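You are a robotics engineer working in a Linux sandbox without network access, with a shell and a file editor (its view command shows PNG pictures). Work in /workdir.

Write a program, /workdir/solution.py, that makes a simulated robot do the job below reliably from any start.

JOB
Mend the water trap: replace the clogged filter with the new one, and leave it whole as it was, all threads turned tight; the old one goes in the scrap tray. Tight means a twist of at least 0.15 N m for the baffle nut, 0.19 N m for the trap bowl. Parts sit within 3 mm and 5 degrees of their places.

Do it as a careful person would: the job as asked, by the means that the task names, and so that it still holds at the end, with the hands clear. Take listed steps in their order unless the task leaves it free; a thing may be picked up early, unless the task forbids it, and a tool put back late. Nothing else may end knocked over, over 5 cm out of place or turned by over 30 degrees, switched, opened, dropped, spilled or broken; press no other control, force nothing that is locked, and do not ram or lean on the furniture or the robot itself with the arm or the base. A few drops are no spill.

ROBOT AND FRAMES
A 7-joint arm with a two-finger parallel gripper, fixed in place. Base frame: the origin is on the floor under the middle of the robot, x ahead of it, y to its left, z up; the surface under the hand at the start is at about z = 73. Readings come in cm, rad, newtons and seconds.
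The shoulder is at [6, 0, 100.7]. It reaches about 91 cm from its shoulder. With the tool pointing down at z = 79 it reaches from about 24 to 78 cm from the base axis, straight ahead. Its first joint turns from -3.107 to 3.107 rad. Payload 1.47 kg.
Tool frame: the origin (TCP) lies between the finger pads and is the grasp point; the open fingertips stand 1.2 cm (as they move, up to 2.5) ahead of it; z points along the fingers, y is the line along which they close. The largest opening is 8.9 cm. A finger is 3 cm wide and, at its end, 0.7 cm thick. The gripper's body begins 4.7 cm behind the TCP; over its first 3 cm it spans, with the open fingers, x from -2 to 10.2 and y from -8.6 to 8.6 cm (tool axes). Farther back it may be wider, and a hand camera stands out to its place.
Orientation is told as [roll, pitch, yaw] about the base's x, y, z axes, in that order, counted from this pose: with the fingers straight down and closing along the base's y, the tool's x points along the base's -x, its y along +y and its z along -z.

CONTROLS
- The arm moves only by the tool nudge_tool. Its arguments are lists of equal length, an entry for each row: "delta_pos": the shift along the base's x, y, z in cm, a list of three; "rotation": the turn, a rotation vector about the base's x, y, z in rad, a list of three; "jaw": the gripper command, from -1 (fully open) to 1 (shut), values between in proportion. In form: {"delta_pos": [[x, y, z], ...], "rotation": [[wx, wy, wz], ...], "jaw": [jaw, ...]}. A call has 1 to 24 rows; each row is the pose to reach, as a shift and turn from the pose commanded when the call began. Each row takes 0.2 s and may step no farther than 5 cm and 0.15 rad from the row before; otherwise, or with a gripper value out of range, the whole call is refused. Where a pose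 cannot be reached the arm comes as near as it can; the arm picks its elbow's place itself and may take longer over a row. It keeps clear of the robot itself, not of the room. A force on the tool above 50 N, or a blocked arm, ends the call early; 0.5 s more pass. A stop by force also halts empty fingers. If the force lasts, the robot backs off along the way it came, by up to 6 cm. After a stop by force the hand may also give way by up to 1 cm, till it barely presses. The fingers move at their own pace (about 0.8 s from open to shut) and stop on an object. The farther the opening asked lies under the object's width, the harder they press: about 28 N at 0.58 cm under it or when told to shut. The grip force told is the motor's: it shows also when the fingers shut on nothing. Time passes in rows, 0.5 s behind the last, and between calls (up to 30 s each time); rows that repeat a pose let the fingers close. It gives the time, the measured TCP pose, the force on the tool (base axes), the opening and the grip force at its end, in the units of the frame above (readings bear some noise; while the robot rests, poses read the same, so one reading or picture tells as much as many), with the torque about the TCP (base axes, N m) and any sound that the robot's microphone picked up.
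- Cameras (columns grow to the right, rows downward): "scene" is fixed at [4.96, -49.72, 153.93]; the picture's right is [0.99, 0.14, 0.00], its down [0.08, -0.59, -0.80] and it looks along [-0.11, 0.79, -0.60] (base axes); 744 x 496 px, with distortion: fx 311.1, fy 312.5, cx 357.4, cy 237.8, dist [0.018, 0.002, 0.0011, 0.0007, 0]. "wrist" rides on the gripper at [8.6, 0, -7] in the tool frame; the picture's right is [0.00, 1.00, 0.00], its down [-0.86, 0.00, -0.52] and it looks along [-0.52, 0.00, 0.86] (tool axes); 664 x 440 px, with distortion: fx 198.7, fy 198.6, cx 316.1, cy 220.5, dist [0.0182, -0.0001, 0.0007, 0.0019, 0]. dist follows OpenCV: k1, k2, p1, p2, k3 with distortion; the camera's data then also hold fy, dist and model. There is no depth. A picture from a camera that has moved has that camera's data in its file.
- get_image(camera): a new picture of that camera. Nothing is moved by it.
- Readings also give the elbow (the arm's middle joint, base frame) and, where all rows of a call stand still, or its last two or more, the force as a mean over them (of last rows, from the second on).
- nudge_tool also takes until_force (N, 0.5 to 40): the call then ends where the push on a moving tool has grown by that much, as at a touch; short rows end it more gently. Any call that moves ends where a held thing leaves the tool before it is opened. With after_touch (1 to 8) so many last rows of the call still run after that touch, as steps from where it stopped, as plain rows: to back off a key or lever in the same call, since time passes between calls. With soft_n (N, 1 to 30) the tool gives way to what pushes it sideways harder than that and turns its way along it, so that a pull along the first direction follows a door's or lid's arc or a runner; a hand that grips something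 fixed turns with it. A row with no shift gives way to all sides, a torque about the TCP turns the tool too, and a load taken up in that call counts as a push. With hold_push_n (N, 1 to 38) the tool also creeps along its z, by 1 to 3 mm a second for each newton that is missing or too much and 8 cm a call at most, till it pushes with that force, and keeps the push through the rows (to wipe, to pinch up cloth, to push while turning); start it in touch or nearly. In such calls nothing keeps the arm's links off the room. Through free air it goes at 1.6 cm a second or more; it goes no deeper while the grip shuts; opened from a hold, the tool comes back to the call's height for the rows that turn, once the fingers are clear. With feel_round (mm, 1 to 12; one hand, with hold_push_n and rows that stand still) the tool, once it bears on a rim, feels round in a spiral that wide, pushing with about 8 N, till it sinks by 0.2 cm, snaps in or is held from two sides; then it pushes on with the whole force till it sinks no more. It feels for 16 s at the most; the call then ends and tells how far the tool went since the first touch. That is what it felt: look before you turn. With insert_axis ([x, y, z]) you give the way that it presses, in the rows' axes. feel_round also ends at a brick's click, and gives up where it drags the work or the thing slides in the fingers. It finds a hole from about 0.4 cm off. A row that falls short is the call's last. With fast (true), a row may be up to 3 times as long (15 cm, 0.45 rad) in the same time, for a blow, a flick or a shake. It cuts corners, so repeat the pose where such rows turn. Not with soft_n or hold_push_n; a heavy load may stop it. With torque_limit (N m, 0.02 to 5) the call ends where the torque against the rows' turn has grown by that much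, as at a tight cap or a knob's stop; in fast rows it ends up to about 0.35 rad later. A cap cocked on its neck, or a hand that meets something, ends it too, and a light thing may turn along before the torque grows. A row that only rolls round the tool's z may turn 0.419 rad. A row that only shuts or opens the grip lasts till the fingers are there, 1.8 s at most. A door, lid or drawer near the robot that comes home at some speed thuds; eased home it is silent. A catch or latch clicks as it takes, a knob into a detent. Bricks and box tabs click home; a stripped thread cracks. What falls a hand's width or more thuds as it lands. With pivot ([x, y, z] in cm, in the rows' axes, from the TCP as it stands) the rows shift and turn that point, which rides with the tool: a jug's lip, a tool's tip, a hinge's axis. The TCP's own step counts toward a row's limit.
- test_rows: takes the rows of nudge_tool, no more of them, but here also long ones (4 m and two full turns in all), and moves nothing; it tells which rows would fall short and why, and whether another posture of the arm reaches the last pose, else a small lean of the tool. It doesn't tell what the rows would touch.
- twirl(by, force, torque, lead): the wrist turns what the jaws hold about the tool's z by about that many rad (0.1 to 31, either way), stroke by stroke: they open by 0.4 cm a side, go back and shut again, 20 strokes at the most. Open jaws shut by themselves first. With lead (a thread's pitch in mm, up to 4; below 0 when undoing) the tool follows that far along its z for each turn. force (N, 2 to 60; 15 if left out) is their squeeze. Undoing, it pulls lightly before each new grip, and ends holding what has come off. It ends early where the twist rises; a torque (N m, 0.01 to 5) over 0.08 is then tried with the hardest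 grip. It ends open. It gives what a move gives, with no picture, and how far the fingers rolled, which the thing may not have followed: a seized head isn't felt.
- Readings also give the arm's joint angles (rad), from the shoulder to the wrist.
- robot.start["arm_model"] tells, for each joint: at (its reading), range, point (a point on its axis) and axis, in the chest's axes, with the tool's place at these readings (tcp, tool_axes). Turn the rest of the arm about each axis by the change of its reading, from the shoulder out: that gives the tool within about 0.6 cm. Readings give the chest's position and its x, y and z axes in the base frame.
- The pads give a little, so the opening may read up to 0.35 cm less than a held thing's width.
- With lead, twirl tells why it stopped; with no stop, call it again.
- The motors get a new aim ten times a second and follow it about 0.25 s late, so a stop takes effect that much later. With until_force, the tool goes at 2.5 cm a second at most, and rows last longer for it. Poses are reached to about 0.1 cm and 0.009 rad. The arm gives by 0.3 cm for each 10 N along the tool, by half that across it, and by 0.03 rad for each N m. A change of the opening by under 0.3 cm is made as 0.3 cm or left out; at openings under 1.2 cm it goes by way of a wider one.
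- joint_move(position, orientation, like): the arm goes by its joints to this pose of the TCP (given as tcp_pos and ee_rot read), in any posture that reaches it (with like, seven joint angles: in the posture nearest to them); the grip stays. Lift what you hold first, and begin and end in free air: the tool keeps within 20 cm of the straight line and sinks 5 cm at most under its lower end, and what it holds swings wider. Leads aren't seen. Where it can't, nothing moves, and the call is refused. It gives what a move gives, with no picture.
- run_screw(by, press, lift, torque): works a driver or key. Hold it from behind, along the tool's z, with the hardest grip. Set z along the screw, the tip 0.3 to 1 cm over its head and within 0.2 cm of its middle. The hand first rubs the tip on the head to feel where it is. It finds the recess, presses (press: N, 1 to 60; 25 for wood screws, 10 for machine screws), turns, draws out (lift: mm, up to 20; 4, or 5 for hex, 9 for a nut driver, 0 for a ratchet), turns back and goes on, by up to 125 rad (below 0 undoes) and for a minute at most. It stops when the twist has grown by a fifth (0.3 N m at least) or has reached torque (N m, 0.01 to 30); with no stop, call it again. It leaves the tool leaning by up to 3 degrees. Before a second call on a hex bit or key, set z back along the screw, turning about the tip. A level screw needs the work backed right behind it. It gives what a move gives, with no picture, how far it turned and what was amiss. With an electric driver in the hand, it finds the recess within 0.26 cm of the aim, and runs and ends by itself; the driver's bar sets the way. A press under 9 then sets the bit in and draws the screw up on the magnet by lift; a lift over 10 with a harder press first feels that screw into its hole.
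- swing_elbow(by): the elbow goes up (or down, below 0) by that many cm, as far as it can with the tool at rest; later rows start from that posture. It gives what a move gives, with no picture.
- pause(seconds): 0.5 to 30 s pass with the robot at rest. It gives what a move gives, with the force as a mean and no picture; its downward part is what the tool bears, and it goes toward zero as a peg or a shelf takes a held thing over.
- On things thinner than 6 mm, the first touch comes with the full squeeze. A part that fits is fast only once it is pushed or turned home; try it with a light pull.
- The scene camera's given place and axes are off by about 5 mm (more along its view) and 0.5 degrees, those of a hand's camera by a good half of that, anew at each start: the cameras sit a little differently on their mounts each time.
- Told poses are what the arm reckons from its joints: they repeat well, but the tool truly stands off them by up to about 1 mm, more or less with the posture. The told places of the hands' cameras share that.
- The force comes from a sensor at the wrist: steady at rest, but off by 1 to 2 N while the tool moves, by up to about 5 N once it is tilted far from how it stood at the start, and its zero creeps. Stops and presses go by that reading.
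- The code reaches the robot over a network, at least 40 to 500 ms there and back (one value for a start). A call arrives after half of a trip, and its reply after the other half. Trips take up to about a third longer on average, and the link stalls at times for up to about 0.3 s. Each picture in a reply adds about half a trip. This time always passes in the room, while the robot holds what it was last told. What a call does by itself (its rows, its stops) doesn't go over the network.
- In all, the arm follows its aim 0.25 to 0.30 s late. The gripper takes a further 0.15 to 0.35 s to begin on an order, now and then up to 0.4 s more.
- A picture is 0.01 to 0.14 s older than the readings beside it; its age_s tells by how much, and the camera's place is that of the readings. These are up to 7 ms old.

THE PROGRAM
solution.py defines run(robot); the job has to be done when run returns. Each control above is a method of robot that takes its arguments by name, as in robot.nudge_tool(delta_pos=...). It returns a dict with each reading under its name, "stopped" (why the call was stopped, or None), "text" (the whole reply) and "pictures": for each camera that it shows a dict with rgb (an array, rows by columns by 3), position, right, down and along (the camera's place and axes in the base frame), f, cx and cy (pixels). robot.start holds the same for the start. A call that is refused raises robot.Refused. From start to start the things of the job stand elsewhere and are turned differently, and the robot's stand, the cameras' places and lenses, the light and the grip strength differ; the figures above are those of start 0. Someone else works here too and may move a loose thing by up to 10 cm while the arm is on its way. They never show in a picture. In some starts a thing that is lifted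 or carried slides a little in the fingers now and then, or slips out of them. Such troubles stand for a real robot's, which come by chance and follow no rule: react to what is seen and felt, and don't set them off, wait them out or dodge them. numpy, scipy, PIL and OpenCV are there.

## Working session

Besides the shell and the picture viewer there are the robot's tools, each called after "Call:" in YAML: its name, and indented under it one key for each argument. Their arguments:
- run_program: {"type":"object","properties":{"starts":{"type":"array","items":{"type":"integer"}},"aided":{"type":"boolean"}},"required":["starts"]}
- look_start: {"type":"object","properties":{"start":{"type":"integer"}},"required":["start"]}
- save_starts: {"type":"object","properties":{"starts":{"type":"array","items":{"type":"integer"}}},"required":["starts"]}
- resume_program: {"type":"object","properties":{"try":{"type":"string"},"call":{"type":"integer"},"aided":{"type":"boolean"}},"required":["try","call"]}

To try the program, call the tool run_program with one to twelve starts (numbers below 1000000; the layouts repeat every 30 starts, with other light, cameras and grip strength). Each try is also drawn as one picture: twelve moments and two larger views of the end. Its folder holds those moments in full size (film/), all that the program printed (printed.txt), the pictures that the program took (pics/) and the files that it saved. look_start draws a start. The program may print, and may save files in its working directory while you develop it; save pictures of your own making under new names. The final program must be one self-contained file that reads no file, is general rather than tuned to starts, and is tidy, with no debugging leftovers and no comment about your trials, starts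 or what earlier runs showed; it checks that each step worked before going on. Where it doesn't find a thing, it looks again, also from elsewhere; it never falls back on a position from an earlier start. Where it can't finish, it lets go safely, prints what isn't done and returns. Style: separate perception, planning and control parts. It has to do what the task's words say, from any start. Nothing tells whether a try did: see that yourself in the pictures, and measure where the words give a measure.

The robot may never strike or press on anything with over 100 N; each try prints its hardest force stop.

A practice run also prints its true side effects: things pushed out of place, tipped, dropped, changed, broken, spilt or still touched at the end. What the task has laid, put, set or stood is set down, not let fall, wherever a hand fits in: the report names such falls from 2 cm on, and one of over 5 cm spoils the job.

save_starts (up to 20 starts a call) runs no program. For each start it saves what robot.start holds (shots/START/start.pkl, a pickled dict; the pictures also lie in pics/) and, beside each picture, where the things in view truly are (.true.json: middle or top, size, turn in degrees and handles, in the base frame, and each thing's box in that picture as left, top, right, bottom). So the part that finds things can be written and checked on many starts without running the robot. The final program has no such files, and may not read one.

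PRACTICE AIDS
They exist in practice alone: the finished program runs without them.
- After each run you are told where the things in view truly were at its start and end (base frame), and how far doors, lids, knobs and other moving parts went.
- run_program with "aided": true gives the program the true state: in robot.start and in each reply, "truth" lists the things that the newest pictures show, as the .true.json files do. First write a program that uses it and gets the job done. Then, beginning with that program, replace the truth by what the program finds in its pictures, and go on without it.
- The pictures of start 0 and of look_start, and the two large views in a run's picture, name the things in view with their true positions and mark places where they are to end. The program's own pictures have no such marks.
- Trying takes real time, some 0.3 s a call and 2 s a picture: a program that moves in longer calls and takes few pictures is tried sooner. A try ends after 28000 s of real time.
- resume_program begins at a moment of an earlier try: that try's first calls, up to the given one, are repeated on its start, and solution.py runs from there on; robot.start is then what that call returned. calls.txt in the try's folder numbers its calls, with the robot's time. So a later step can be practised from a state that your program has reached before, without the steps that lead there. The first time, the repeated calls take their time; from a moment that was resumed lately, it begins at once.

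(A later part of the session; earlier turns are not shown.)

```bash
cd /workdir; cat src/c_plan.py
```

```text
# ======================================================================================
# Planning
# ======================================================================================

FULL_OPENING = 8.9
TRAVEL = TABLE + 18.4    # at this height of the TCP the fingers pass over the whole trap
STROKE = 0.75 * np.pi    # a multiple of the nut's eighth, so that the jaws meet its flats again
PAD = 1.3                # how far ahead of the TCP the fingers take a part
STEEPEST = (0.62 - QUARTER, 0.62)   # tilts at which the hand's body and camera just clear the table
FLIP = np.array([-1.0, 1.0, -1.0])


class Trouble(Exception):
    """A step did not work."""


@dataclass(frozen=True)
class Hand:
    """A pose of the tool. A positive tilt swings the fingers away from the camera's side."""
    xyz: np.ndarray
    yaw: float
    tilt: float = 0.0

    @cached_property
    def rotation(self):
        return Rotation.from_euler("xyz", [0.0, -self.tilt, self.yaw])

    def world(self, local):
        return self.rotation.apply(np.asarray(local) * FLIP) + self.xyz

    def local(self, points):
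        return self.rotation.inv().apply(points - self.xyz) * FLIP

    def shifted(self, shift):
        return replace(self, xyz=self.xyz + shift)

    def at_height(self, z):
        return self.shifted((z - self.xyz[2]) * UP)

    def at_least(self, z):
        return self.at_height(max(z, self.xyz[2]))

    def toward(self, other, share):
        return Hand(self.xyz + share * (other.xyz - self.xyz), self.yaw + share * (other.yaw - self.yaw),
                    self.tilt + share * (other.tilt - self.tilt))


def leaning(yaw, lean):
    """The axis of a part that is tilted with the hand."""
    return np.cos(lean) * UP - np.sin(lean) * heading(yaw)


@dataclass(frozen=True)
class Hold:
    """How a part sits in the jaws: its middle in the tool frame, and the tilt that has it upright."""
    part: Part
    centre: np.ndarray
    tilt: float = 0.0
    spin: float = 0.0

    def pose(self, hand):
        return Pose(hand.world(self.centre), leaning(hand.yaw, hand.tilt - self.tilt))

    def hand_for(self, centre, yaw, lean=0.0):
        hand = Hand(np.zeros(3), yaw, self.tilt + lean)
        return hand.shifted(centre - hand.world(self.centre))

    @property
    def least_lean(self):
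        """The posture nearest to upright in which the part can be set down from this hold."""
        leans = (0.0, QUARTER, -QUARTER, np.pi, -np.pi)
        return next(lean for lean in leans if STEEPEST[0] - 0.03 < self.tilt + lean < STEEPEST[1] + 0.03)


def usual_hold(part, tilt=0.0, lean=0.0, slide=0.0):
    """The hold of a hand at this tilt on a part at this lean: on its axis, toward its upper end."""
    hand = Hand(np.zeros(3), 0.0, tilt)
    along = (part.grasp - PAD - part.height / 2 + slide) * (-1 if abs(lean) > 2 else 1)
    return Hold(part, hand.local(hand.world([0, 0, PAD]) - along * leaning(0.0, lean)), tilt - lean)


def open_for(part):
    return part.width + 1.6


def fingertip(opening):
    """How far the fingertips stand ahead of the TCP."""
    return np.interp(opening, [0, 2.6, 4.8, 5.6, 7.0, 8.9], [2.38, 2.47, 2.28, 2.16, 1.83, 1.22])


def fingers_over(hand, opening, z):
    """The pose, raised if need be to keep the fingers above a height."""
    return hand.at_least(z + fingertip(opening) * np.cos(hand.tilt) + 1.5 * abs(np.sin(hand.tilt)))


def hand_balls(opening):
    """Balls (x, y, z, radius) in the tool frame that enclose the hand."""
    half, tip = opening / 2, fingertip(opening)
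    side = [(x, half + 0.35, tip - back, 0.4) for x in (-1.15, -0.4, 0.4, 1.15) for back in (0.35, 1.1)]
    side += [(x, half + 0.7, tip - back, 0.8) for x in (-0.8, 0.8) for back in (2.0, 3.0, 4.0)]
    side += [(0, half + 2.0, tip - 5.5, 1.7), (0, half / 2 + 4.6, -6.2, 1.9),
             (0, 1.2, -6.8, 2.1), (0, 3.8, -6.8, 2.1), (0, 2.5, -9.5, 3.5), (0, 1.5, -13, 4.3)]
    middle = [(0, 0, -18, 5.0), (0, 0, -24, 6.0), (9.4, 0, -8.2, 2.3), (6.5, 0, -10.5, 1.3),
              (-5, 0, -12, 2.6)]
    return np.vstack([side, np.multiply(side, [1, -1, 1, 1]), middle])


def hand_blocks(hand, opening, hold=None):
    """The corners of the blocks that hide part of the hand camera's picture."""
    half, tip = opening / 2, fingertip(opening) + 0.2
    blocks = [[(x, y, z) for y in (-7, 7) for x, z in ((-2.2, -4.5), (2.2, -4.5), (3.5, -7))]]
    for side in (-1, 1):
        finger = ((half - 0.15, tip), (half + 1.1, tip), (half - 0.15, tip - 4), (half + 2.0, tip - 4))
        knuckle = ((half, tip - 3.6), (half + 2.4, tip - 3.6), (min(half, 1.5), -5), (half + 4.5, -5))
        blocks += [[(x, side * y, z) for x in (-1.7, 1.7) for y, z in corners]
                   for corners in (finger, knuckle)]
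    if hold:
        blocks.append(hold.centre + 1.25 * (hand.local(skin(hold.part, hold.pose(hand))) - hold.centre))
    return [hand.world(block) for block in blocks]


def skin(part, pose, margin=0.0):
    """Points all over a part, or so far out from its sides."""
    radii, heights = np.transpose(part.profile + ((0.0, part.height + 1e-3),))
    levels = np.linspace(0, part.height, 9)
    radii = np.maximum(np.interp(levels, heights, radii) + margin, 0.0)
    return circles(part, pose, zip(radii, levels), 24).reshape(-1, 3)


def solid(part, pose, margin):
    """Points all through a part, taken as solid and as larger by a margin."""
    return np.vstack([skin(part, pose, out) for out in np.arange(margin, -part.radius, -0.8)])


class Bench:
    """What is known of the table and the things on it, and where the hand can go."""

    def __init__(self, shoulder):
        self.shoulder = shoulder
        self.cradle = None
        self.tray = None
        self.leaflet = None
        self.bare = np.zeros(GRID.shape[:2])
        self.poses = {}      # the parts whose place is known and that are not in the hand
        self.fitted = set()  # those of them that sit on the trap

    @property
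    def trap(self):
        """The place of the trap's axis."""
        return self.cradle.xy

    def seated(self, part, above=0.0):
        return resting(part, self.trap, TABLE + part.seat + above)

    def mark_fitted(self, part):
        self.poses[part] = self.seated(part)
        self.fitted.add(part)

    def forget(self, part):
        self.poses.pop(part, None)
        self.fitted.discard(part)

    def top_of_trap(self):
        return TABLE + max([TRAP_BLOCKS[-1][2]] + [part.seat + part.height for part in self.fitted])

    def floor(self, xy):
        return TABLE + TRAY_FLOOR * self.tray.covers(TRAY_SIZE, xy)

    def floors(self, part):
        """For each cell, how high this part would rest there; NaN where it cannot be."""
        allowed = (distance(self.shoulder) < 88) & (GRID[..., 0] > 21)
        allowed &= ~self.cradle.covers(TRAP_BLOCKS[0], GRID, 0.5)
        for other, pose in self.poses.items():
            allowed &= (distance(pose.centre) > other.radius + 0.5) | (other is part)
        if self.leaflet:
            back, along = np.moveaxis(self.leaflet.local(GRID), -1, 0)
            allowed &= (back < 0) | (np.abs(along) > LEAFLET_SIZE[0] / 2 - 1)
        return np.where(allowed, self.floor(GRID), np.nan)

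    def neighbours(self, part):
        """The other loose parts that may be in the way of a hand that takes this one, nearest first."""
        gaps = {other: np.linalg.norm(pose.centre - self.poses[part].centre) for other, pose in self.poses.items()
                if other is not part and other not in self.fitted}
        return sorted((other for other in gaps if gaps[other] < 13), key=gaps.get)

    def free_spot(self, reach):
        """A bare place near the trap and within this reach, with room all round it for the hand."""
        others = [pose.centre for pose in self.poses.values()] + [self.trap, self.tray.xy]
        room = np.min([distance(xy) for xy in others] + [self.bare + 5], axis=0)
        out = distance(self.shoulder)
        cost = distance(self.trap) + 0.3 * out + 8 * np.maximum(14.5 - room, 0)
        cost[(out < 30) | (out > reach) | (self.bare < 4)] = np.inf
        if np.isinf(cost.min()):
            raise Trouble("there is no free place on the table")
        return GRID[np.unravel_index(np.argmin(cost), cost.shape)]

    # ---- reach and room ----

    def bearing(self, xy):
        return direction(np.subtract(xy[:2], self.shoulder[:2]))

    def yaws(self, xy):
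        """The turns of the hand that the last joint allows over a place."""
        return self.bearing(xy) - np.arange(1, 19, 0.5) * np.pi / 10

    def wrist(self, hand):
        flange = hand.world([0, 0, -24.7])
        along, out = unit(hand.xyz - flange), flange - self.shoulder
        return flange - 7.6 * unit(out - (out @ along) * along)

    def reachable(self, hand):
        return (np.linalg.norm(self.wrist(hand) - self.shoulder) < 64.3
                and np.linalg.norm((hand.xyz - self.shoulder)[:2]) > 17)

    def things(self, but=None, margin=0.0):
        """Points on each of the things that stand on the table, but one part."""
        things = [np.vstack([self.cradle.rim(block) for block in TRAP_BLOCKS])]
        things += [solid(part, pose, 0.0 if part in self.fitted else margin)
                   for part, pose in self.poses.items() if part is not but]
        if self.tray:
            things += [self.tray.rim(TRAY_SIZE), self.tray.rim(TRAY_SIZE) - 1.2 * UP]
        if self.leaflet:
            width, lean, height = LEAFLET_SIZE
            things.append(self.leaflet.world([(up * lean, y, up * height) for up in np.linspace(0, 1, 30)
                                              for y in np.arange(-width / 2 - 1, width / 2 + 3.1)]))
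        return things

    def screens(self, part):
        """What stands higher than a loose part, and so hides it or may be mistaken for it."""
        tops = [points[points[:, 2] > TABLE + max(part.height, 3.0)] for points in self.things(but=part)]
        return [points for points in tops if len(points)]

    def obstacles(self, but=None):
        return cKDTree(np.vstack(self.things(but, margin=0.6)))

    def room(self, obstacles, hands, opening, hold=None):
        """The least gap between the things and the hand, with its wrist and load, at these poses."""
        balls = hand_balls(opening)
        if hold:
            load = hands[0].local(skin(hold.part, hold.pose(hands[0])))
            balls = np.vstack([balls, np.pad(load[::3], ((0, 0), (0, 1)))])
        centres = np.array([np.vstack([hand.world(balls[:, :3]), self.wrist(hand)]) for hand in hands])
        radii = np.append(balls[:, 3], 6.5)
        gaps = obstacles.query(centres, distance_upper_bound=10)[0] - radii
        return min(gaps.min(), (centres[..., 2] - TABLE - radii)[:, radii > 1].min())

    def ease(self, obstacles, hand, opening):
        """How much room to spare the hand has in coming down to a pose; 0 if it cannot."""
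        if not (self.reachable(hand) and self.reachable(hand.at_least(TRAVEL - 2))):
            return 0.0
        room = self.room(obstacles, [hand.shifted(up * UP) for up in (0, 1.5, 4, 8)], opening)
        return np.sqrt(np.clip(room, 0, 1.5))

    def way(self, start, goal, opening, hold):
        """The corners of a clear way between two poses: up as far as needed, across, and down."""
        span = (np.linalg.norm((goal.xyz - start.xyz)[:2]) + 8 * abs(goal.yaw - start.yaw)
                + 12 * abs(goal.tilt - start.tilt))
        if span < 1:
            return [goal]
        obstacles = self.obstacles()
        for z in np.arange(min(start.xyz[2], goal.xyz[2]), TABLE + 36, 0.4):
            first, last = start.at_least(z), goal.at_least(z)
            across = [first.toward(last, share) for share in np.linspace(0, 1, 2 + int(span))]
            if self.room(obstacles, across, opening, hold) > 1.6:
                return [first, last, goal]
        raise Trouble("there is no clear way across the table")

    def lookout(self, xy, z, turn=0.4):
        """A pose at about this height from which the camera has a place in full view."""
        bearing = self.bearing(xy)
        hand = Hand(np.array([xy[0], xy[1], z]), bearing - turn)
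        if np.linalg.norm((hand.xyz - self.shoulder)[:2]) < 30:
            return hand.shifted(10 * heading(bearing))
        obstacles = self.obstacles()
        for _ in range(40):
            if self.reachable(hand) and self.room(obstacles, [hand], FULL_OPENING) > 2:
                break
            hand = hand.shifted(-heading(bearing))
        return hand

    # ---- taking and setting down ----

    def aim(self, hold, pose, yaw, lean):
        """The hand's pose for a hold on a resting part, with the fingers just clear of the floor."""
        if pose.quarters == 1:
            yaw += wrapped(direction(pose.axis) - yaw, np.pi)
        hand = hold.hand_for(pose.centre, yaw, lean)
        return fingers_over(hand, hold.part.width, self.floor(pose.centre[:2]) + 0.25)

    def grasps(self, part):
        """Ways (hand, hold) to take a loose part, first those that get it most nearly upright."""
        pose, obstacles = self.poses[part], self.obstacles(but=part)
        liked = self.bearing(pose.centre) - QUARTER
        if pose.quarters == 1:
            ways = [(direction(-side * pose.axis), end * side * QUARTER)
                    for side in (1, -1) for end in ((1, -1) if part.reversible else (1,))]
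            ways = [(liked - QUARTER + wrapped(yaw - liked + QUARTER), lean, slide) for yaw, lean in ways
                    for slide in ((0.0,) if part is NUT else (0.0, 0.9))]
        else:
            leans = (-np.pi, np.pi) if pose.quarters else (0.0,)
            ways = [(yaw, lean, 0.0) for yaw in self.yaws(pose.centre) for lean in leans]
        rated = []
        for yaw, lean, slide in ways:
            for tilt in (*np.arange(-5, 6) / 10, *STEEPEST):
                hold = usual_hold(part, tilt, lean, slide)
                hand = self.aim(hold, pose, yaw, lean)
                ease = self.ease(obstacles, hand, open_for(part))
                cost = 3 * abs(hold.least_lean) + 2 * (abs(tilt) + slide - ease) + 0.15 * abs(yaw - liked)
                if ease:
                    rated.append((cost, hand, hold))
        return [way[1:] for way in sorted(rated, key=lambda way: way[0])]

    def placings(self, hold, xy):
        """Ways (hand, pose) to set the held part down, which leave room to take it up again."""
        part, lean, obstacles = hold.part, hold.least_lean, self.obstacles()
        again = usual_hold(part, STEEPEST[lean > 0] if lean else 0.0, lean)
        rated = []
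        for yaw in self.yaws(xy):
            pose = resting(part, xy, self.floor(xy), leaning(yaw, lean))
            hands = [self.aim(each, pose, yaw, lean) for each in (hold, again)]
            ease = min(self.ease(obstacles, hand, open_for(part)) for hand in hands)
            if ease:
                rated.append((0.15 * abs(yaw - self.bearing(xy) + QUARTER) - 2 * ease, hands[0], pose))
        return [way[1:] for way in sorted(rated, key=lambda way: way[0])]

    def above_trap(self, hold, yaw):
        """The held part just clear over the trap, and as near below that as is in reach."""
        high = hold.hand_for(resting(hold.part, self.trap, self.top_of_trap() + 1.8).centre, yaw)
        aside = high
        while not self.reachable(aside):
            aside = aside.shifted(-0.1 * heading(self.bearing(self.trap)))
        return aside, high if aside is high else high.shifted(-3.4 * UP)
```

```bash
cd /workdir; cat src/d_ctrl.py
```

```text
# ======================================================================================
# Control
# ======================================================================================

STILL = (np.zeros(3), np.zeros(3))   # a row that neither shifts nor turns


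class Arm:
    """Moves the hand, keeps its readings, and notices a blocked move or a lost part."""

    def __init__(self, robot):
        self.robot = robot
        self.camera = Camera()
        self.hand = Hand(np.zeros(3), 0.0)
        self.asked = FULL_OPENING
        self.hold = None
        self.heard = ""
        self.note(robot.start)

    def note(self, reply):
        _, pitch, yaw = reply["ee_rot"]
        yaw = self.hand.yaw + wrapped(yaw - self.hand.yaw)
        self.hand = Hand(np.array(reply["tcp_pos"], float), yaw, -pitch)
        self.rotation = Rotation.from_euler("xyz", reply["ee_rot"])
        self.opening = reply["opening"]
        self.force = np.array(reply.get("mean force", reply["ft_force"]), float)
        self.twist = reply["moment"][2]
        self.stopped = reply["stopped"] or ""
        self.heard += "".join(line for line in reply["text"].splitlines() if line.startswith("heard"))

    def order(self, rows):
        return {"delta_pos": [np.asarray(shift, float).tolist() for shift, _ in rows],
                "rotation": [np.asarray(turn, float).tolist() for _, turn in rows],
                "jaw": [float(np.clip(1 - 2 * self.asked / FULL_OPENING, -1, 1))] * len(rows)}

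    def row(self, hand, share=1.0):
        """The row that leads to a pose and takes out this share of the hand's sideways lean."""
        lean = Rotation.from_rotvec(share * (self.hand.rotation * self.rotation.inv()).as_rotvec())
        turn = (hand.rotation * self.hand.rotation.inv() * lean).as_rotvec()
        if turn[2] * (hand.yaw - self.hand.yaw) < -1:   # more than half a turn
            turn -= 2 * np.pi * unit(turn)
        return hand.xyz - self.hand.xyz, turn

    def can_follow(self, corners):
        """Ask the robot whether its joints allow the straight ways through these poses."""
        legs = zip([self.hand] + corners, corners)
        rows = [self.row(start.toward(end, share)) for start, end in legs
                for share in np.linspace(0, 1, 2 + int(abs(end.yaw - start.yaw) / 0.6))[1:]]
        return "would fall short" not in self.robot.test_rows(**self.order(rows))

    def send(self, rows, **limits):
        """Run rows of (shift, turn) with the present jaw order. True if a limit ended them."""
        self.note(self.robot.nudge_tool(**self.order(rows), **limits))
        if self.hold and ("left the tool" in self.stopped or self.opening < 0.4 * self.hold.part.width):
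            part, self.hold = self.hold.part, None
            raise Trouble(f"the {part.name} slipped out of the fingers")
        if "blocked" in self.stopped or ("passed its limit" in self.stopped and "until_force" not in limits):
            raise Trouble("the hand met something")
        return bool(self.stopped)

    def move(self, goal, step=3.0, touch=None):
        """Go straight to a pose; with touch, only until so much force is met. True if it was."""
        while True:
            start = self.hand
            turn = np.hypot(goal.yaw - start.yaw, goal.tilt - start.tilt)
            count = int(max(np.linalg.norm(goal.xyz - start.xyz) / step, turn / 0.12)) + 1
            shares = [(i + 1) / count for i in range(count)]
            if not touch:
                shares.insert(-1, 1 - 0.25 / count)
            rows = [self.row(start.toward(goal, share), share) for share in shares[:24]]
            touched = self.send(rows, **({"until_force": touch} if touch else {}))
            if touched or len(shares) <= 24:
                return touched
            if np.linalg.norm(self.hand.xyz - start.xyz) < 0.1 and abs(self.hand.yaw - start.yaw) < 0.1:
                raise Trouble("the arm does not get on")

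    def settle(self, goal):
        """Go to a pose in free air, and take out what the joints fall short by."""
        for _ in range(3):
            if np.linalg.norm(goal.xyz - self.hand.xyz) < 0.06 and abs(goal.yaw - self.hand.yaw) < 0.02:
                break
            self.move(goal)
        if np.linalg.norm(goal.xyz - self.hand.xyz) > 0.4:
            raise Trouble("the hand cannot get there")

    def nudge(self, shift):
        self.send([(shift, np.zeros(3))] * 3)

    def bob(self, *rises, **limits):
        """Aim at these heights over the present one. Against a firm thing the arm acts as a spring."""
        self.send([(rise * UP, np.zeros(3)) for rise in rises], **limits)

    def roll(self, angle, rise, step, then=None, **limits):
        """Turn about the upright and rise as a thread does; then, if asked, shift and hold still."""
        count = int(abs(angle) / step) + 1
        rows = [(rise * (i + 1) / count * UP, angle * (i + 1) / count * UP) for i in range(count)]
        if then is not None:
            rows += [((rise + then) * UP, angle * UP)] * 4
        return self.send(rows, **limits)

    def jaws(self, opening):
        self.hold = None
        self.asked = opening
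        self.send([STILL] * 2)

    def rest(self, seconds=0.5):
        self.note(self.robot.pause(seconds=seconds))

    def unfold(self, goal, bearing):
        """Go by the joints to a pose, in the posture that leaves the last joint its full travel."""
        like = np.array([bearing, 0.0, 0.0, 1.8, 0.0, 1.3, bearing - goal.yaw - np.pi])
        reply = self.robot.joint_move(position=goal.xyz.tolist(), orientation=[0.0, 0.0, float(goal.yaw)],
                                      like=like.tolist())
        self.hand = goal
        self.note(reply)

    def view(self, reply, hold=None):
        return View(reply["pictures"]["wrist"], self.camera, hand_blocks(self.hand, self.opening, hold))

    def look(self):
        return self.view(self.robot.get_image(camera="wrist"), self.hold)

    def has_slid(self):
        """Look whether a tall part has slid down in the fingers; if so, allow for it from now on."""
        part, pose = self.hold.part, self.hold.pose(self.hand)
        if part not in (GUARD, BOWL):
            return False
        view = self.view(self.robot.get_image(camera="wrist"))
        seen = fit(view, part, Pose(pose.centre - 1.5 * pose.axis, pose.axis), 2.0, pose.axis[None])
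        slid = seen.score > 0.8 * SURE and seen.centre[2] < pose.centre[2] - 0.9
        if slid:
            self.hold = replace(self.hold, centre=self.hand.local(seen.centre))
        return slid
```

```bash
cd /workdir; cat src/e_job.py
```

```text
class Repair:
    """The steps of the job. Each looks or feels whether it worked before the next begins."""

    TRIES = 5

    def __init__(self, robot):
        self.arm = Arm(robot)
        start = robot.start
        self.bench = Bench(np.add(start["chest position"], start["arm_model"]["point"][1]))
        self.first_views = [View(start["pictures"]["scene"], Camera()), self.arm.view(start)]
        self.as_found = {}    # how each part was seen to sit before it was taken off
        self.fallen = set()   # the parts that came to rest without being set down

    def steps(self):
        yield "find the trap, the tray and the new filter", self.survey
        for part in (GUARD, BOWL, NUT):
            yield f"take off the {part.name}", partial(self.persist, self.park, part)
        yield "put the clogged filter in the scrap tray", partial(self.persist, self.scrap, OLD_FILTER)
        for part in (NEW_FILTER, NUT, BOWL, GUARD):
            yield f"fit the {part.name}", partial(self.persist, self.refit, part)
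        yield "check the scrap tray", partial(self.persist, self.scrap, OLD_FILTER)

    def persist(self, step, part):
        """Do a step with a part; if it goes wrong, free the hand, find the part and begin again."""
        for attempt in range(self.TRIES):
            try:
                if attempt:
                    self.recover(part)
                return step(part)
            except Trouble as trouble:
                print(f"trouble: {trouble}")
        raise Trouble(f"giving up on the {part.name}")

    def recover(self, part):
        arm, bench = self.arm, self.bench
        if arm.hold:
            return self.empty_hand()
        near = arm.hand.xyz
        arm.jaws(open_for(part))
        arm.rest(2.0)
        self.rise()
        bench.forget(part)
        if self.is_on_trap(part, self.sight_on_trap(part)):
            return bench.mark_fitted(part)
        self.fallen.add(part)
        self.find(part, [self.look_from(bench.lookout(near, TABLE + 22))])

    # ---- getting about ----

    def over_trap(self, turn=QUARTER, z=TRAVEL):
        """The hand over the trap, turned by so much from having its camera toward the robot."""
        return Hand(np.array([*self.bench.trap, z]), self.bench.bearing(self.bench.trap) - turn)

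    def way_to(self, goal):
        return self.bench.way(self.arm.hand, goal, self.arm.opening, self.arm.hold)

    def travel(self, goal):
        for corner in self.way_to(goal):
            if np.linalg.norm(corner.xyz - self.arm.hand.xyz) + abs(corner.yaw - self.arm.hand.yaw) > 0.2:
                self.arm.move(corner)

    def first_in_reach(self, ways):
        """The first of these ways whose pose of the hand the joints can get to from here, or None."""
        return next((way for way in ways[:30]
                     if self.arm.can_follow(self.way_to(way[0].shifted(8 * UP)) + [way[0]])), None)

    def rise(self):
        """Draw the empty hand straight up, clear of what it was round."""
        hand = self.arm.hand
        goal = hand.at_least(TRAVEL if self.bench.reachable(hand.at_least(TRAVEL)) else TRAVEL - 2)
        if goal.xyz[2] > hand.xyz[2] + 0.2:
            self.arm.move(goal)

    # ---- finding things ----

    def look_from(self, hand):
        self.travel(hand)
        return self.arm.look()

    def looks(self, views):
        """The views at hand and then, one by one, views that between them show the whole table."""
        yield views
        for shift, turn in (((-20, 0), 0.4), ((-6, 0), 2.9), ((-18, 24), 0.4), ((-22, -24), 0.4),
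                            ((0, 16), 2.2), ((-34, 0), 0.4)):
            yield [self.look_from(self.bench.lookout(self.bench.trap + shift, TABLE + 29, turn))]

    def survey(self):
        arm, bench = self.arm, self.bench
        seats = np.where(np.abs(GRID[..., 0] - 61) < 31, TABLE + GUARD.seat, np.nan)
        guess = search(self.first_views, GUARD, seats)
        for y in ([np.clip(guess.centre[1], -25, 35)] if guess else []) + [12.0, -15.0, 35.0]:
            bearing = bench.bearing((46, y))
            arm.unfold(Hand(np.array([46, y, TABLE + 32]), bearing - 0.4), bearing)
            views = [arm.look()]
            arm.move(Hand(np.array([56, y, TABLE + 29]), bearing - 0.3, 0.15))
            views.append(arm.look())
            bench.leaflet = find_leaflet(views)
            guard = search(views, GUARD, seats)
            if guard and guard.score > SURE and self.measure_trap(guard.centre[:2], views):
                break
            arm.move(arm.hand.at_height(TABLE + 22).shifted(-8 * heading(bearing)))
        else:
            raise Trouble("the trap is nowhere to be seen")
        bench.leaflet = find_leaflet(views[:2]) or find_leaflet(views)
        bench.bare = bare_table(views)
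        self.find_tray(views[:2])
        self.find(NEW_FILTER, views)

    def measure_trap(self, xy, views):
        """Look at the guard closely with three turns of the hand. True if it is the real one."""
        bench = self.bench
        bench.cradle = Board(xy, 0.0)
        bench.mark_fitted(GUARD)
        bench.mark_fitted(BOWL)
        for turn in (0.6, 0.6 + STROKE / 2, 0.6 + STROKE):
            views.append(self.look_from(self.over_trap(turn).shifted(-2.5 * heading(bench.bearing(xy)))))
        guard = calibrate(views[-3:], GUARD, bench.seated(GUARD))
        if guard.score < SURE:
            self.arm.camera.mount[:] = 0
            return False
        bench.cradle = find_cradle(views, guard.centre[:2])
        for part in (GUARD, BOWL, NUT, OLD_FILTER):
            bench.mark_fitted(part)
        return True

    def find_tray(self, views):
        for views in self.looks(views):
            tray = find_tray(views)
            if tray:
                self.bench.tray = tray
                return
        raise Trouble("the scrap tray is nowhere to be seen")

    def find(self, part, views):
        """Search for a loose part, and look closely from two sides at whatever seems to be it."""
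        bench = self.bench
        bench.forget(part)
        floors, screens = bench.floors(part), bench.screens(part)
        for views in self.looks(views):
            for _ in range(2):
                hint = search([view.without(screens) for view in views], part, floors)
                if not hint or hint.score < 0.6 * SURE:
                    break
                self.rise()
                xy = hint.centre[:2]
                close = [self.look_from(bench.lookout(xy, TRAVEL, turn)).without(screens)
                         for turn in (0.9, 2.4)]
                pose = search(close, part, np.where(distance(xy) < 5, floors, np.nan))
                if pose and pose.score > SURE:
                    bench.poses[part] = pose
                    return
                floors[distance(xy) < 3] = np.nan
            self.rise()
        raise Trouble(f"the {part.name} is nowhere to be seen")

    def sight(self, part):
        """Measure a loose part anew, from elsewhere if need be. True if it is about as it was."""
        bench = self.bench
        view, old = self.arm.look(), bench.poses[part]
        xy = old.centre[:2]
        bench.poses[part] = pose = identify([view], part, postures(part, xy, bench.floor(xy)), old)
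        if pose.score < SURE or not alike(part, pose, old):
            self.find(part, [view])
        return alike(part, bench.poses[part], old)

    def sight_on_trap(self, part):
        """The pose on the trap's axis that best explains a view from above."""
        view = self.look_from(self.over_trap())
        pose = fit(view, part, self.bench.seated(part, 0.2), 0.5, UP[None])
        return replace(pose, spin=slots(view, pose, GUARD.height / 2)[1]) if part is GUARD else pose

    def is_on_trap(self, part, pose):
        return pose.score > (0.6 * self.as_found[part].score if part in self.as_found else SURE)

    # ---- taking and setting down ----

    def descend(self, hand):
        """Bring the open fingers down round a part."""
        if self.arm.move(hand, step=0.5, touch=6):
            raise Trouble("the fingers met something on the way down")
        self.arm.settle(hand)

    def close_on(self, part):
        self.arm.jaws(0.0)
        if not part.width - 0.4 < self.arm.opening < 2 * part.radius + 0.4:
            raise Trouble(f"the jaws did not close on the {part.name}")

    def get(self, part):
        """Have the part upright in a straight hand, wherever and however it rests."""
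        if part in self.bench.fitted:
            return self.take_off(part)
        for _ in range(self.TRIES + 1):
            self.make_room(part)
            self.pick_up(part)
            if not self.arm.hold.tilt:
                return
            self.put_aside()
        raise Trouble(f"the {part.name} does not stand up")

    def way_to_take(self, part):
        """The best way (hand, hold) to take a loose part, or None."""
        return self.first_in_reach(self.bench.grasps(part))

    def make_room(self, part):
        """Move away the loose parts that leave the hand no room to take this one."""
        for other in self.bench.neighbours(part):
            if not self.way_to_take(part) and self.way_to_take(other):
                self.persist(self.move_away, other)

    def move_away(self, part):
        self.pick_up(part)
        self.put_aside()

    def approach(self, hand, hold):
        """Come down over a loose part by stages, measuring it at each.

        Gives the pose in which to take it, or None if it has moved.
        """
        part, lean = hold.part, hand.tilt - hold.tilt
        top = skin(part, self.bench.poses[part])[:, 2].max()
        for gap in (4.4, 1.4):
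            self.travel(fingers_over(hand, self.arm.opening, top + gap))
            if not self.sight(part):
                return None
            hand = self.bench.aim(hold, self.bench.poses[part], hand.yaw, lean)
        self.travel(fingers_over(hand, self.arm.opening, top + gap))
        return hand

    def pick_up(self, part):
        arm, bench = self.arm, self.bench
        arm.jaws(open_for(part))
        for _ in range(self.TRIES):
            way = self.way_to_take(part)
            if not way:
                raise Trouble(f"there is no room to take the {part.name}")
            hand = self.approach(*way)
            if hand:
                break
        else:
            raise Trouble(f"the {part.name} does not stay put")
        self.descend(hand)
        self.close_on(part)
        pose = bench.poses.pop(part)
        arm.hold = Hold(part, arm.hand.local(pose.centre) * [1, 0, 1], way[1].tilt, pose.spin - arm.hand.yaw)

    def put_down(self, hand, pose):
        """Lower the held part to a pose until it bears, let go, and see how it rests."""
        arm, bench = self.arm, self.bench
        part = arm.hold.part
        self.travel(hand.shifted(4 * UP))
        touched = arm.move(hand.shifted(-1.2 * UP), step=0.3, touch=3)
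        if not touched or arm.hand.xyz[2] > hand.xyz[2] + 1.8:
            raise Trouble(f"the {part.name} did not come to rest where it should")
        arm.jaws(open_for(part))
        bench.poses[part] = pose
        self.fallen.discard(part)
        arm.move(fingers_over(hand, arm.opening, skin(part, pose)[:, 2].max() + 4))
        self.sight(part)

    def put_aside(self):
        """Set the held part down at a place that is seen to be bare."""
        arm, bench = self.arm, self.bench
        for _ in range(self.TRIES):
            xy = bench.free_spot(50 if arm.hold.tilt else 62)
            way = self.first_in_reach(bench.placings(arm.hold, xy))
            if way and is_bare(self.look_from(way[0].shifted(10 * UP)), xy, arm.hold.part.radius + 1.5):
                return self.put_down(*way)
            bench.bare = np.minimum(bench.bare, distance(xy))
        raise Trouble("there is no free place on the table")

    def empty_hand(self):
        if np.linalg.norm(self.arm.hold.pose(self.arm.hand).centre[:2] - self.bench.trap) < 1.5:
            self.lift_off()
        self.put_aside()

    def park(self, part):
        if part in self.bench.fitted:
            self.take_off(part)
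            self.put_aside()

    def scrap(self, part):
        """Set the part down in the tray, unless it has been set down there already."""
        bench = self.bench
        if part not in bench.fitted and self.scrapped(part):
            if part not in self.fallen or not self.way_to_take(part):
                return
        self.get(part)
        for _ in range(self.TRIES):
            was = bench.tray.xy
            above = bench.lookout(was, TABLE + 15)
            self.find_tray([self.look_from(above.shifted(4 * heading(above.yaw)))])
            if np.linalg.norm(bench.tray.xy - was) < 2:
                break
        way = self.first_in_reach(bench.placings(self.arm.hold, bench.tray.xy))
        if not way:
            raise Trouble("there is no room for the hand at the scrap tray")
        self.put_down(*way)
        if not self.scrapped(part):
            raise Trouble(f"the {part.name} is not in the tray")

    def scrapped(self, part):
        """Look whether the part is in the tray."""
        bench = self.bench
        self.find_tray([self.look_from(bench.lookout(bench.poses[part].centre, TABLE + 17))])
        self.sight(part)
        return bench.tray.covers(TRAY_SIZE, bench.poses[part].centre[:2], -0.8)

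    # ---- taking the trap apart ----

    def take_off(self, part):
        arm, bench = self.arm, self.bench
        pose = self.sight_on_trap(part)
        raised = max(pose.centre[2] - self.as_found.setdefault(part, pose).centre[2], 0.0)
        arm.jaws(open_for(part))
        hand = self.over_trap(0.6 + STROKE if part.pitch else QUARTER, TABLE + part.seat + part.grasp)
        arm.settle(hand.at_height(TRAVEL - 1))
        self.descend(hand.shifted(raised * UP))
        self.close_on(part)
        if part.pitch:
            self.unscrew(part, hand)
        if part is GUARD:
            self.unsnap(hand)
        bench.forget(part)
        arm.hold = replace(usual_hold(part), spin=pose.spin - arm.hand.yaw)
        self.lift_off()

    def regrip(self, part, hand):
        """Let go of a part on the trap, bring the hand back to a pose, and take hold again."""
        arm = self.arm
        arm.jaws(open_for(part))
        arm.roll(hand.yaw - arm.hand.yaw, 0.0, 0.4)
        arm.move(hand)
        self.close_on(part)

    def unsnap(self, hand):
        """Pull the guard out of its catch. That cocks it, so set it back loosely for a new hold."""
        self.arm.bob(*np.linspace(0.25, 2.0, 8), 2.0, 2.0, 1.5, 1.0, 0.5, until_force=30)
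        self.regrip(GUARD, hand.shifted(0.2 * UP))

    def held_by_thread(self, zero):
        """After a slight pull: if it met no force, pull a little farther to be sure. Then ease off."""
        for pulled in (0.35, 0.8):
            if self.arm.force[2] - zero[2] < -2.5:
                self.arm.nudge(-pulled * UP)
                return True
            if pulled < 0.8:
                self.arm.nudge(0.45 * UP)
        return False

    def unscrew(self, part, hand):
        arm = self.arm
        lead = STROKE * part.pitch / (2 * np.pi)
        for stroke in range(int((part.turns + 3) * 2 * np.pi / STROKE)):
            if stroke:
                self.regrip(part, hand.shifted(min(stroke * lead, part.turns * part.pitch) * UP))
            zero = arm.force
            arm.roll(STROKE, lead, 0.3, then=0.35)
            if not self.held_by_thread(zero):
                return
        raise Trouble(f"the {part.name} does not come off its thread")

    def lift_off(self):
        """Draw the held part up off the trap, working it loose wherever it snaps in or binds."""
        arm = self.arm
        part, zero = arm.hold.part, arm.force
        for _ in range(8):
            high, low = self.bench.above_trap(arm.hold, arm.hand.yaw)
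            if arm.move(arm.hand.at_least(low.xyz[2]), step=0.5, touch=4):
                if not self.work_loose(zero, 38 if part is GUARD else 15):
                    break
            elif not arm.has_slid():
                return self.travel(high) if high is low else arm.move(high, step=1.5)
        arm.hold = None
        raise Trouble(f"the {part.name} does not come off")

    def work_loose(self, zero, most):
        """Pull harder by steps, up to a force, giving way sideways. True once the part follows."""
        arm = self.arm
        z = arm.hand.xyz[2]
        for step in range(1, 12):
            arm.nudge(np.clip(0.015 * (arm.force - zero) * [1, 1, 0], -0.15, 0.15) + 0.25 * UP)
            pull = zero[2] - arm.force[2]
            if pull < 3 and arm.hand.xyz[2] > z + 0.4:
                return True
            if pull > most:
                break
        arm.nudge((z - arm.hand.xyz[2] + 0.25 * step) * -UP)
        return False

    # ---- putting it together ----

    def refit(self, part):
        arm, bench = self.arm, self.bench
        self.get(part)
        self.lower_onto_trap(part)
        if part.pitch:
            self.start_thread(part)
        bench.mark_fitted(part)
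        if part.pitch:
            self.screw_tight(part)
        arm.jaws(open_for(part))
        self.rise()
        if part is GUARD:
            self.snap_home()
        pose, was = self.sight_on_trap(part), self.as_found.get(part, bench.seated(part))
        if not self.is_on_trap(part, pose) or pose.centre[2] > was.centre[2] + 0.45:
            raise Trouble(f"the {part.name} does not sit as it should")

    def lower_onto_trap(self, part):
        arm, bench = self.arm, self.bench
        yaw = self.over_trap(0.6 if part.pitch else QUARTER).yaw
        if part is GUARD:
            yaw += wrapped(self.as_found[GUARD].spin - arm.hold.spin - yaw, 2 * np.pi / SLOTS)
        high, low = bench.above_trap(arm.hold, yaw)
        self.travel(high)
        if high is not low:
            arm.move(low, step=0.5, touch=5)
        arm.settle(low)
        arm.has_slid()
        hand = arm.hold.hand_for(bench.seated(part, part.turns * part.pitch).centre, yaw)
        if part.pitch and not arm.move(hand.shifted(0.9 * UP), step=0.3, touch=4):
            arm.settle(hand.shifted(0.9 * UP))
        for attempt in range(3):
            if attempt:
                arm.send([STILL] * 4, hold_push_n=8, feel_round=4, insert_axis=[0, 0, -1])
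            goal = arm.hand if attempt else hand
            arm.move(goal.at_height(hand.xyz[2] - 0.8), step=0.2 if part.pitch else 0.3, touch=4)
            if arm.hand.xyz[2] < hand.xyz[2] + 1.4:
                return
        raise Trouble(f"the {part.name} does not go onto the trap")

    def start_thread(self, part):
        """Press the part lightly onto its thread, turn it one stroke, and try it with a pull."""
        arm = self.arm
        start = arm.hand
        for _ in range(3):
            zero = arm.force
            arm.nudge(-0.2 * UP)
            arm.roll(-STROKE, 0.2 - STROKE * part.pitch / (2 * np.pi), 0.13, then=0.35, torque_limit=0.16)
            if self.held_by_thread(zero):
                return
            arm.settle(start.shifted(0.5 * UP))
            arm.move(start.shifted(-0.8 * UP), step=0.15, touch=3)
        raise Trouble(f"the {part.name} does not take its thread")

    def screw_tight(self, part):
        arm = self.arm
        hand = self.over_trap(0.6, TABLE + part.seat + part.grasp)
        lead = STROKE * part.pitch / (2 * np.pi)
        for stroke in range(1, int((part.turns + 3) * 2 * np.pi / STROKE)):
            self.regrip(part, hand.shifted(max(part.turns * part.pitch - stroke * lead, 0) * UP))
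            zero = arm.twist
            if arm.roll(-STROKE, -lead, 0.13, torque_limit=0.16):
                if (stroke + 1) * STROKE < (part.turns - 1) * 2 * np.pi:
                    raise Trouble(f"the {part.name} binds before it is home")
                if self.tighten(part, zero):
                    return
        raise Trouble(f"the {part.name} does not get tight")

    def tighten(self, part, zero):
        """Turn on by small steps, reading the twist at rest. True once it is enough."""
        arm = self.arm
        for step in range(14):
            arm.roll(-0.04, 0.0, 0.1, then=0.0)
            twists = []
            for _ in range(3):
                arm.rest()
                twists.append(arm.twist - zero)
            if np.median(twists) > part.twist:
                return True
            if step > 3 and max(twists) < 0.08:
                break
        return False

    def snap_home(self):
        """Press the guard's rim down with the fingertips, briefly and ever harder, until it snaps in."""
        arm = self.arm
        arm.heard = ""
        arm.jaws(GUARD.width - 0.4)
        rim = self.over_trap(z=TABLE + GUARD.seat + GUARD.height + fingertip(arm.opening))
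        arm.settle(rim.shifted(1.5 * UP))
        for depth in (1.9, 2.4, 2.9, 2.9, 3.4):
            arm.move(rim.shifted(-0.6 * UP), step=0.15, touch=2)
            arm.bob(*np.linspace(-0.2, -depth, 10), -depth, -depth, -depth / 2, 0.3)
            if "snap" in arm.heard or arm.opening > GUARD.width - 0.1:
                break
        arm.jaws(open_for(GUARD))
        self.rise()
        if "snap" not in arm.heard:
            raise Trouble("the guard does not snap in")

    def stand_clear(self):
        """Set down what is still held, and take the open hand away from the things."""
        arm = self.arm
        if arm.hold:
            self.empty_hand()
        arm.jaws(max(arm.opening + 1.5, 7.0))
        self.rise()
        arm.move(arm.hand.shifted(5 * UP - 10 * heading(self.bench.bearing(arm.hand.xyz))))


def run(robot):
    repair = Repair(robot)
    steps = list(repair.steps())
    try:
        while steps:
            steps[0][1]()
            print("done:", steps.pop(0)[0])
    except (Trouble, robot.Refused) as trouble:
        print(f"stopped: {trouble}. Not done: " + "; ".join(name for name, _ in steps))
    try:
        repair.stand_clear()
    except (Trouble, robot.Refused) as trouble:
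        print(f"could not stand clear: {trouble}")
```

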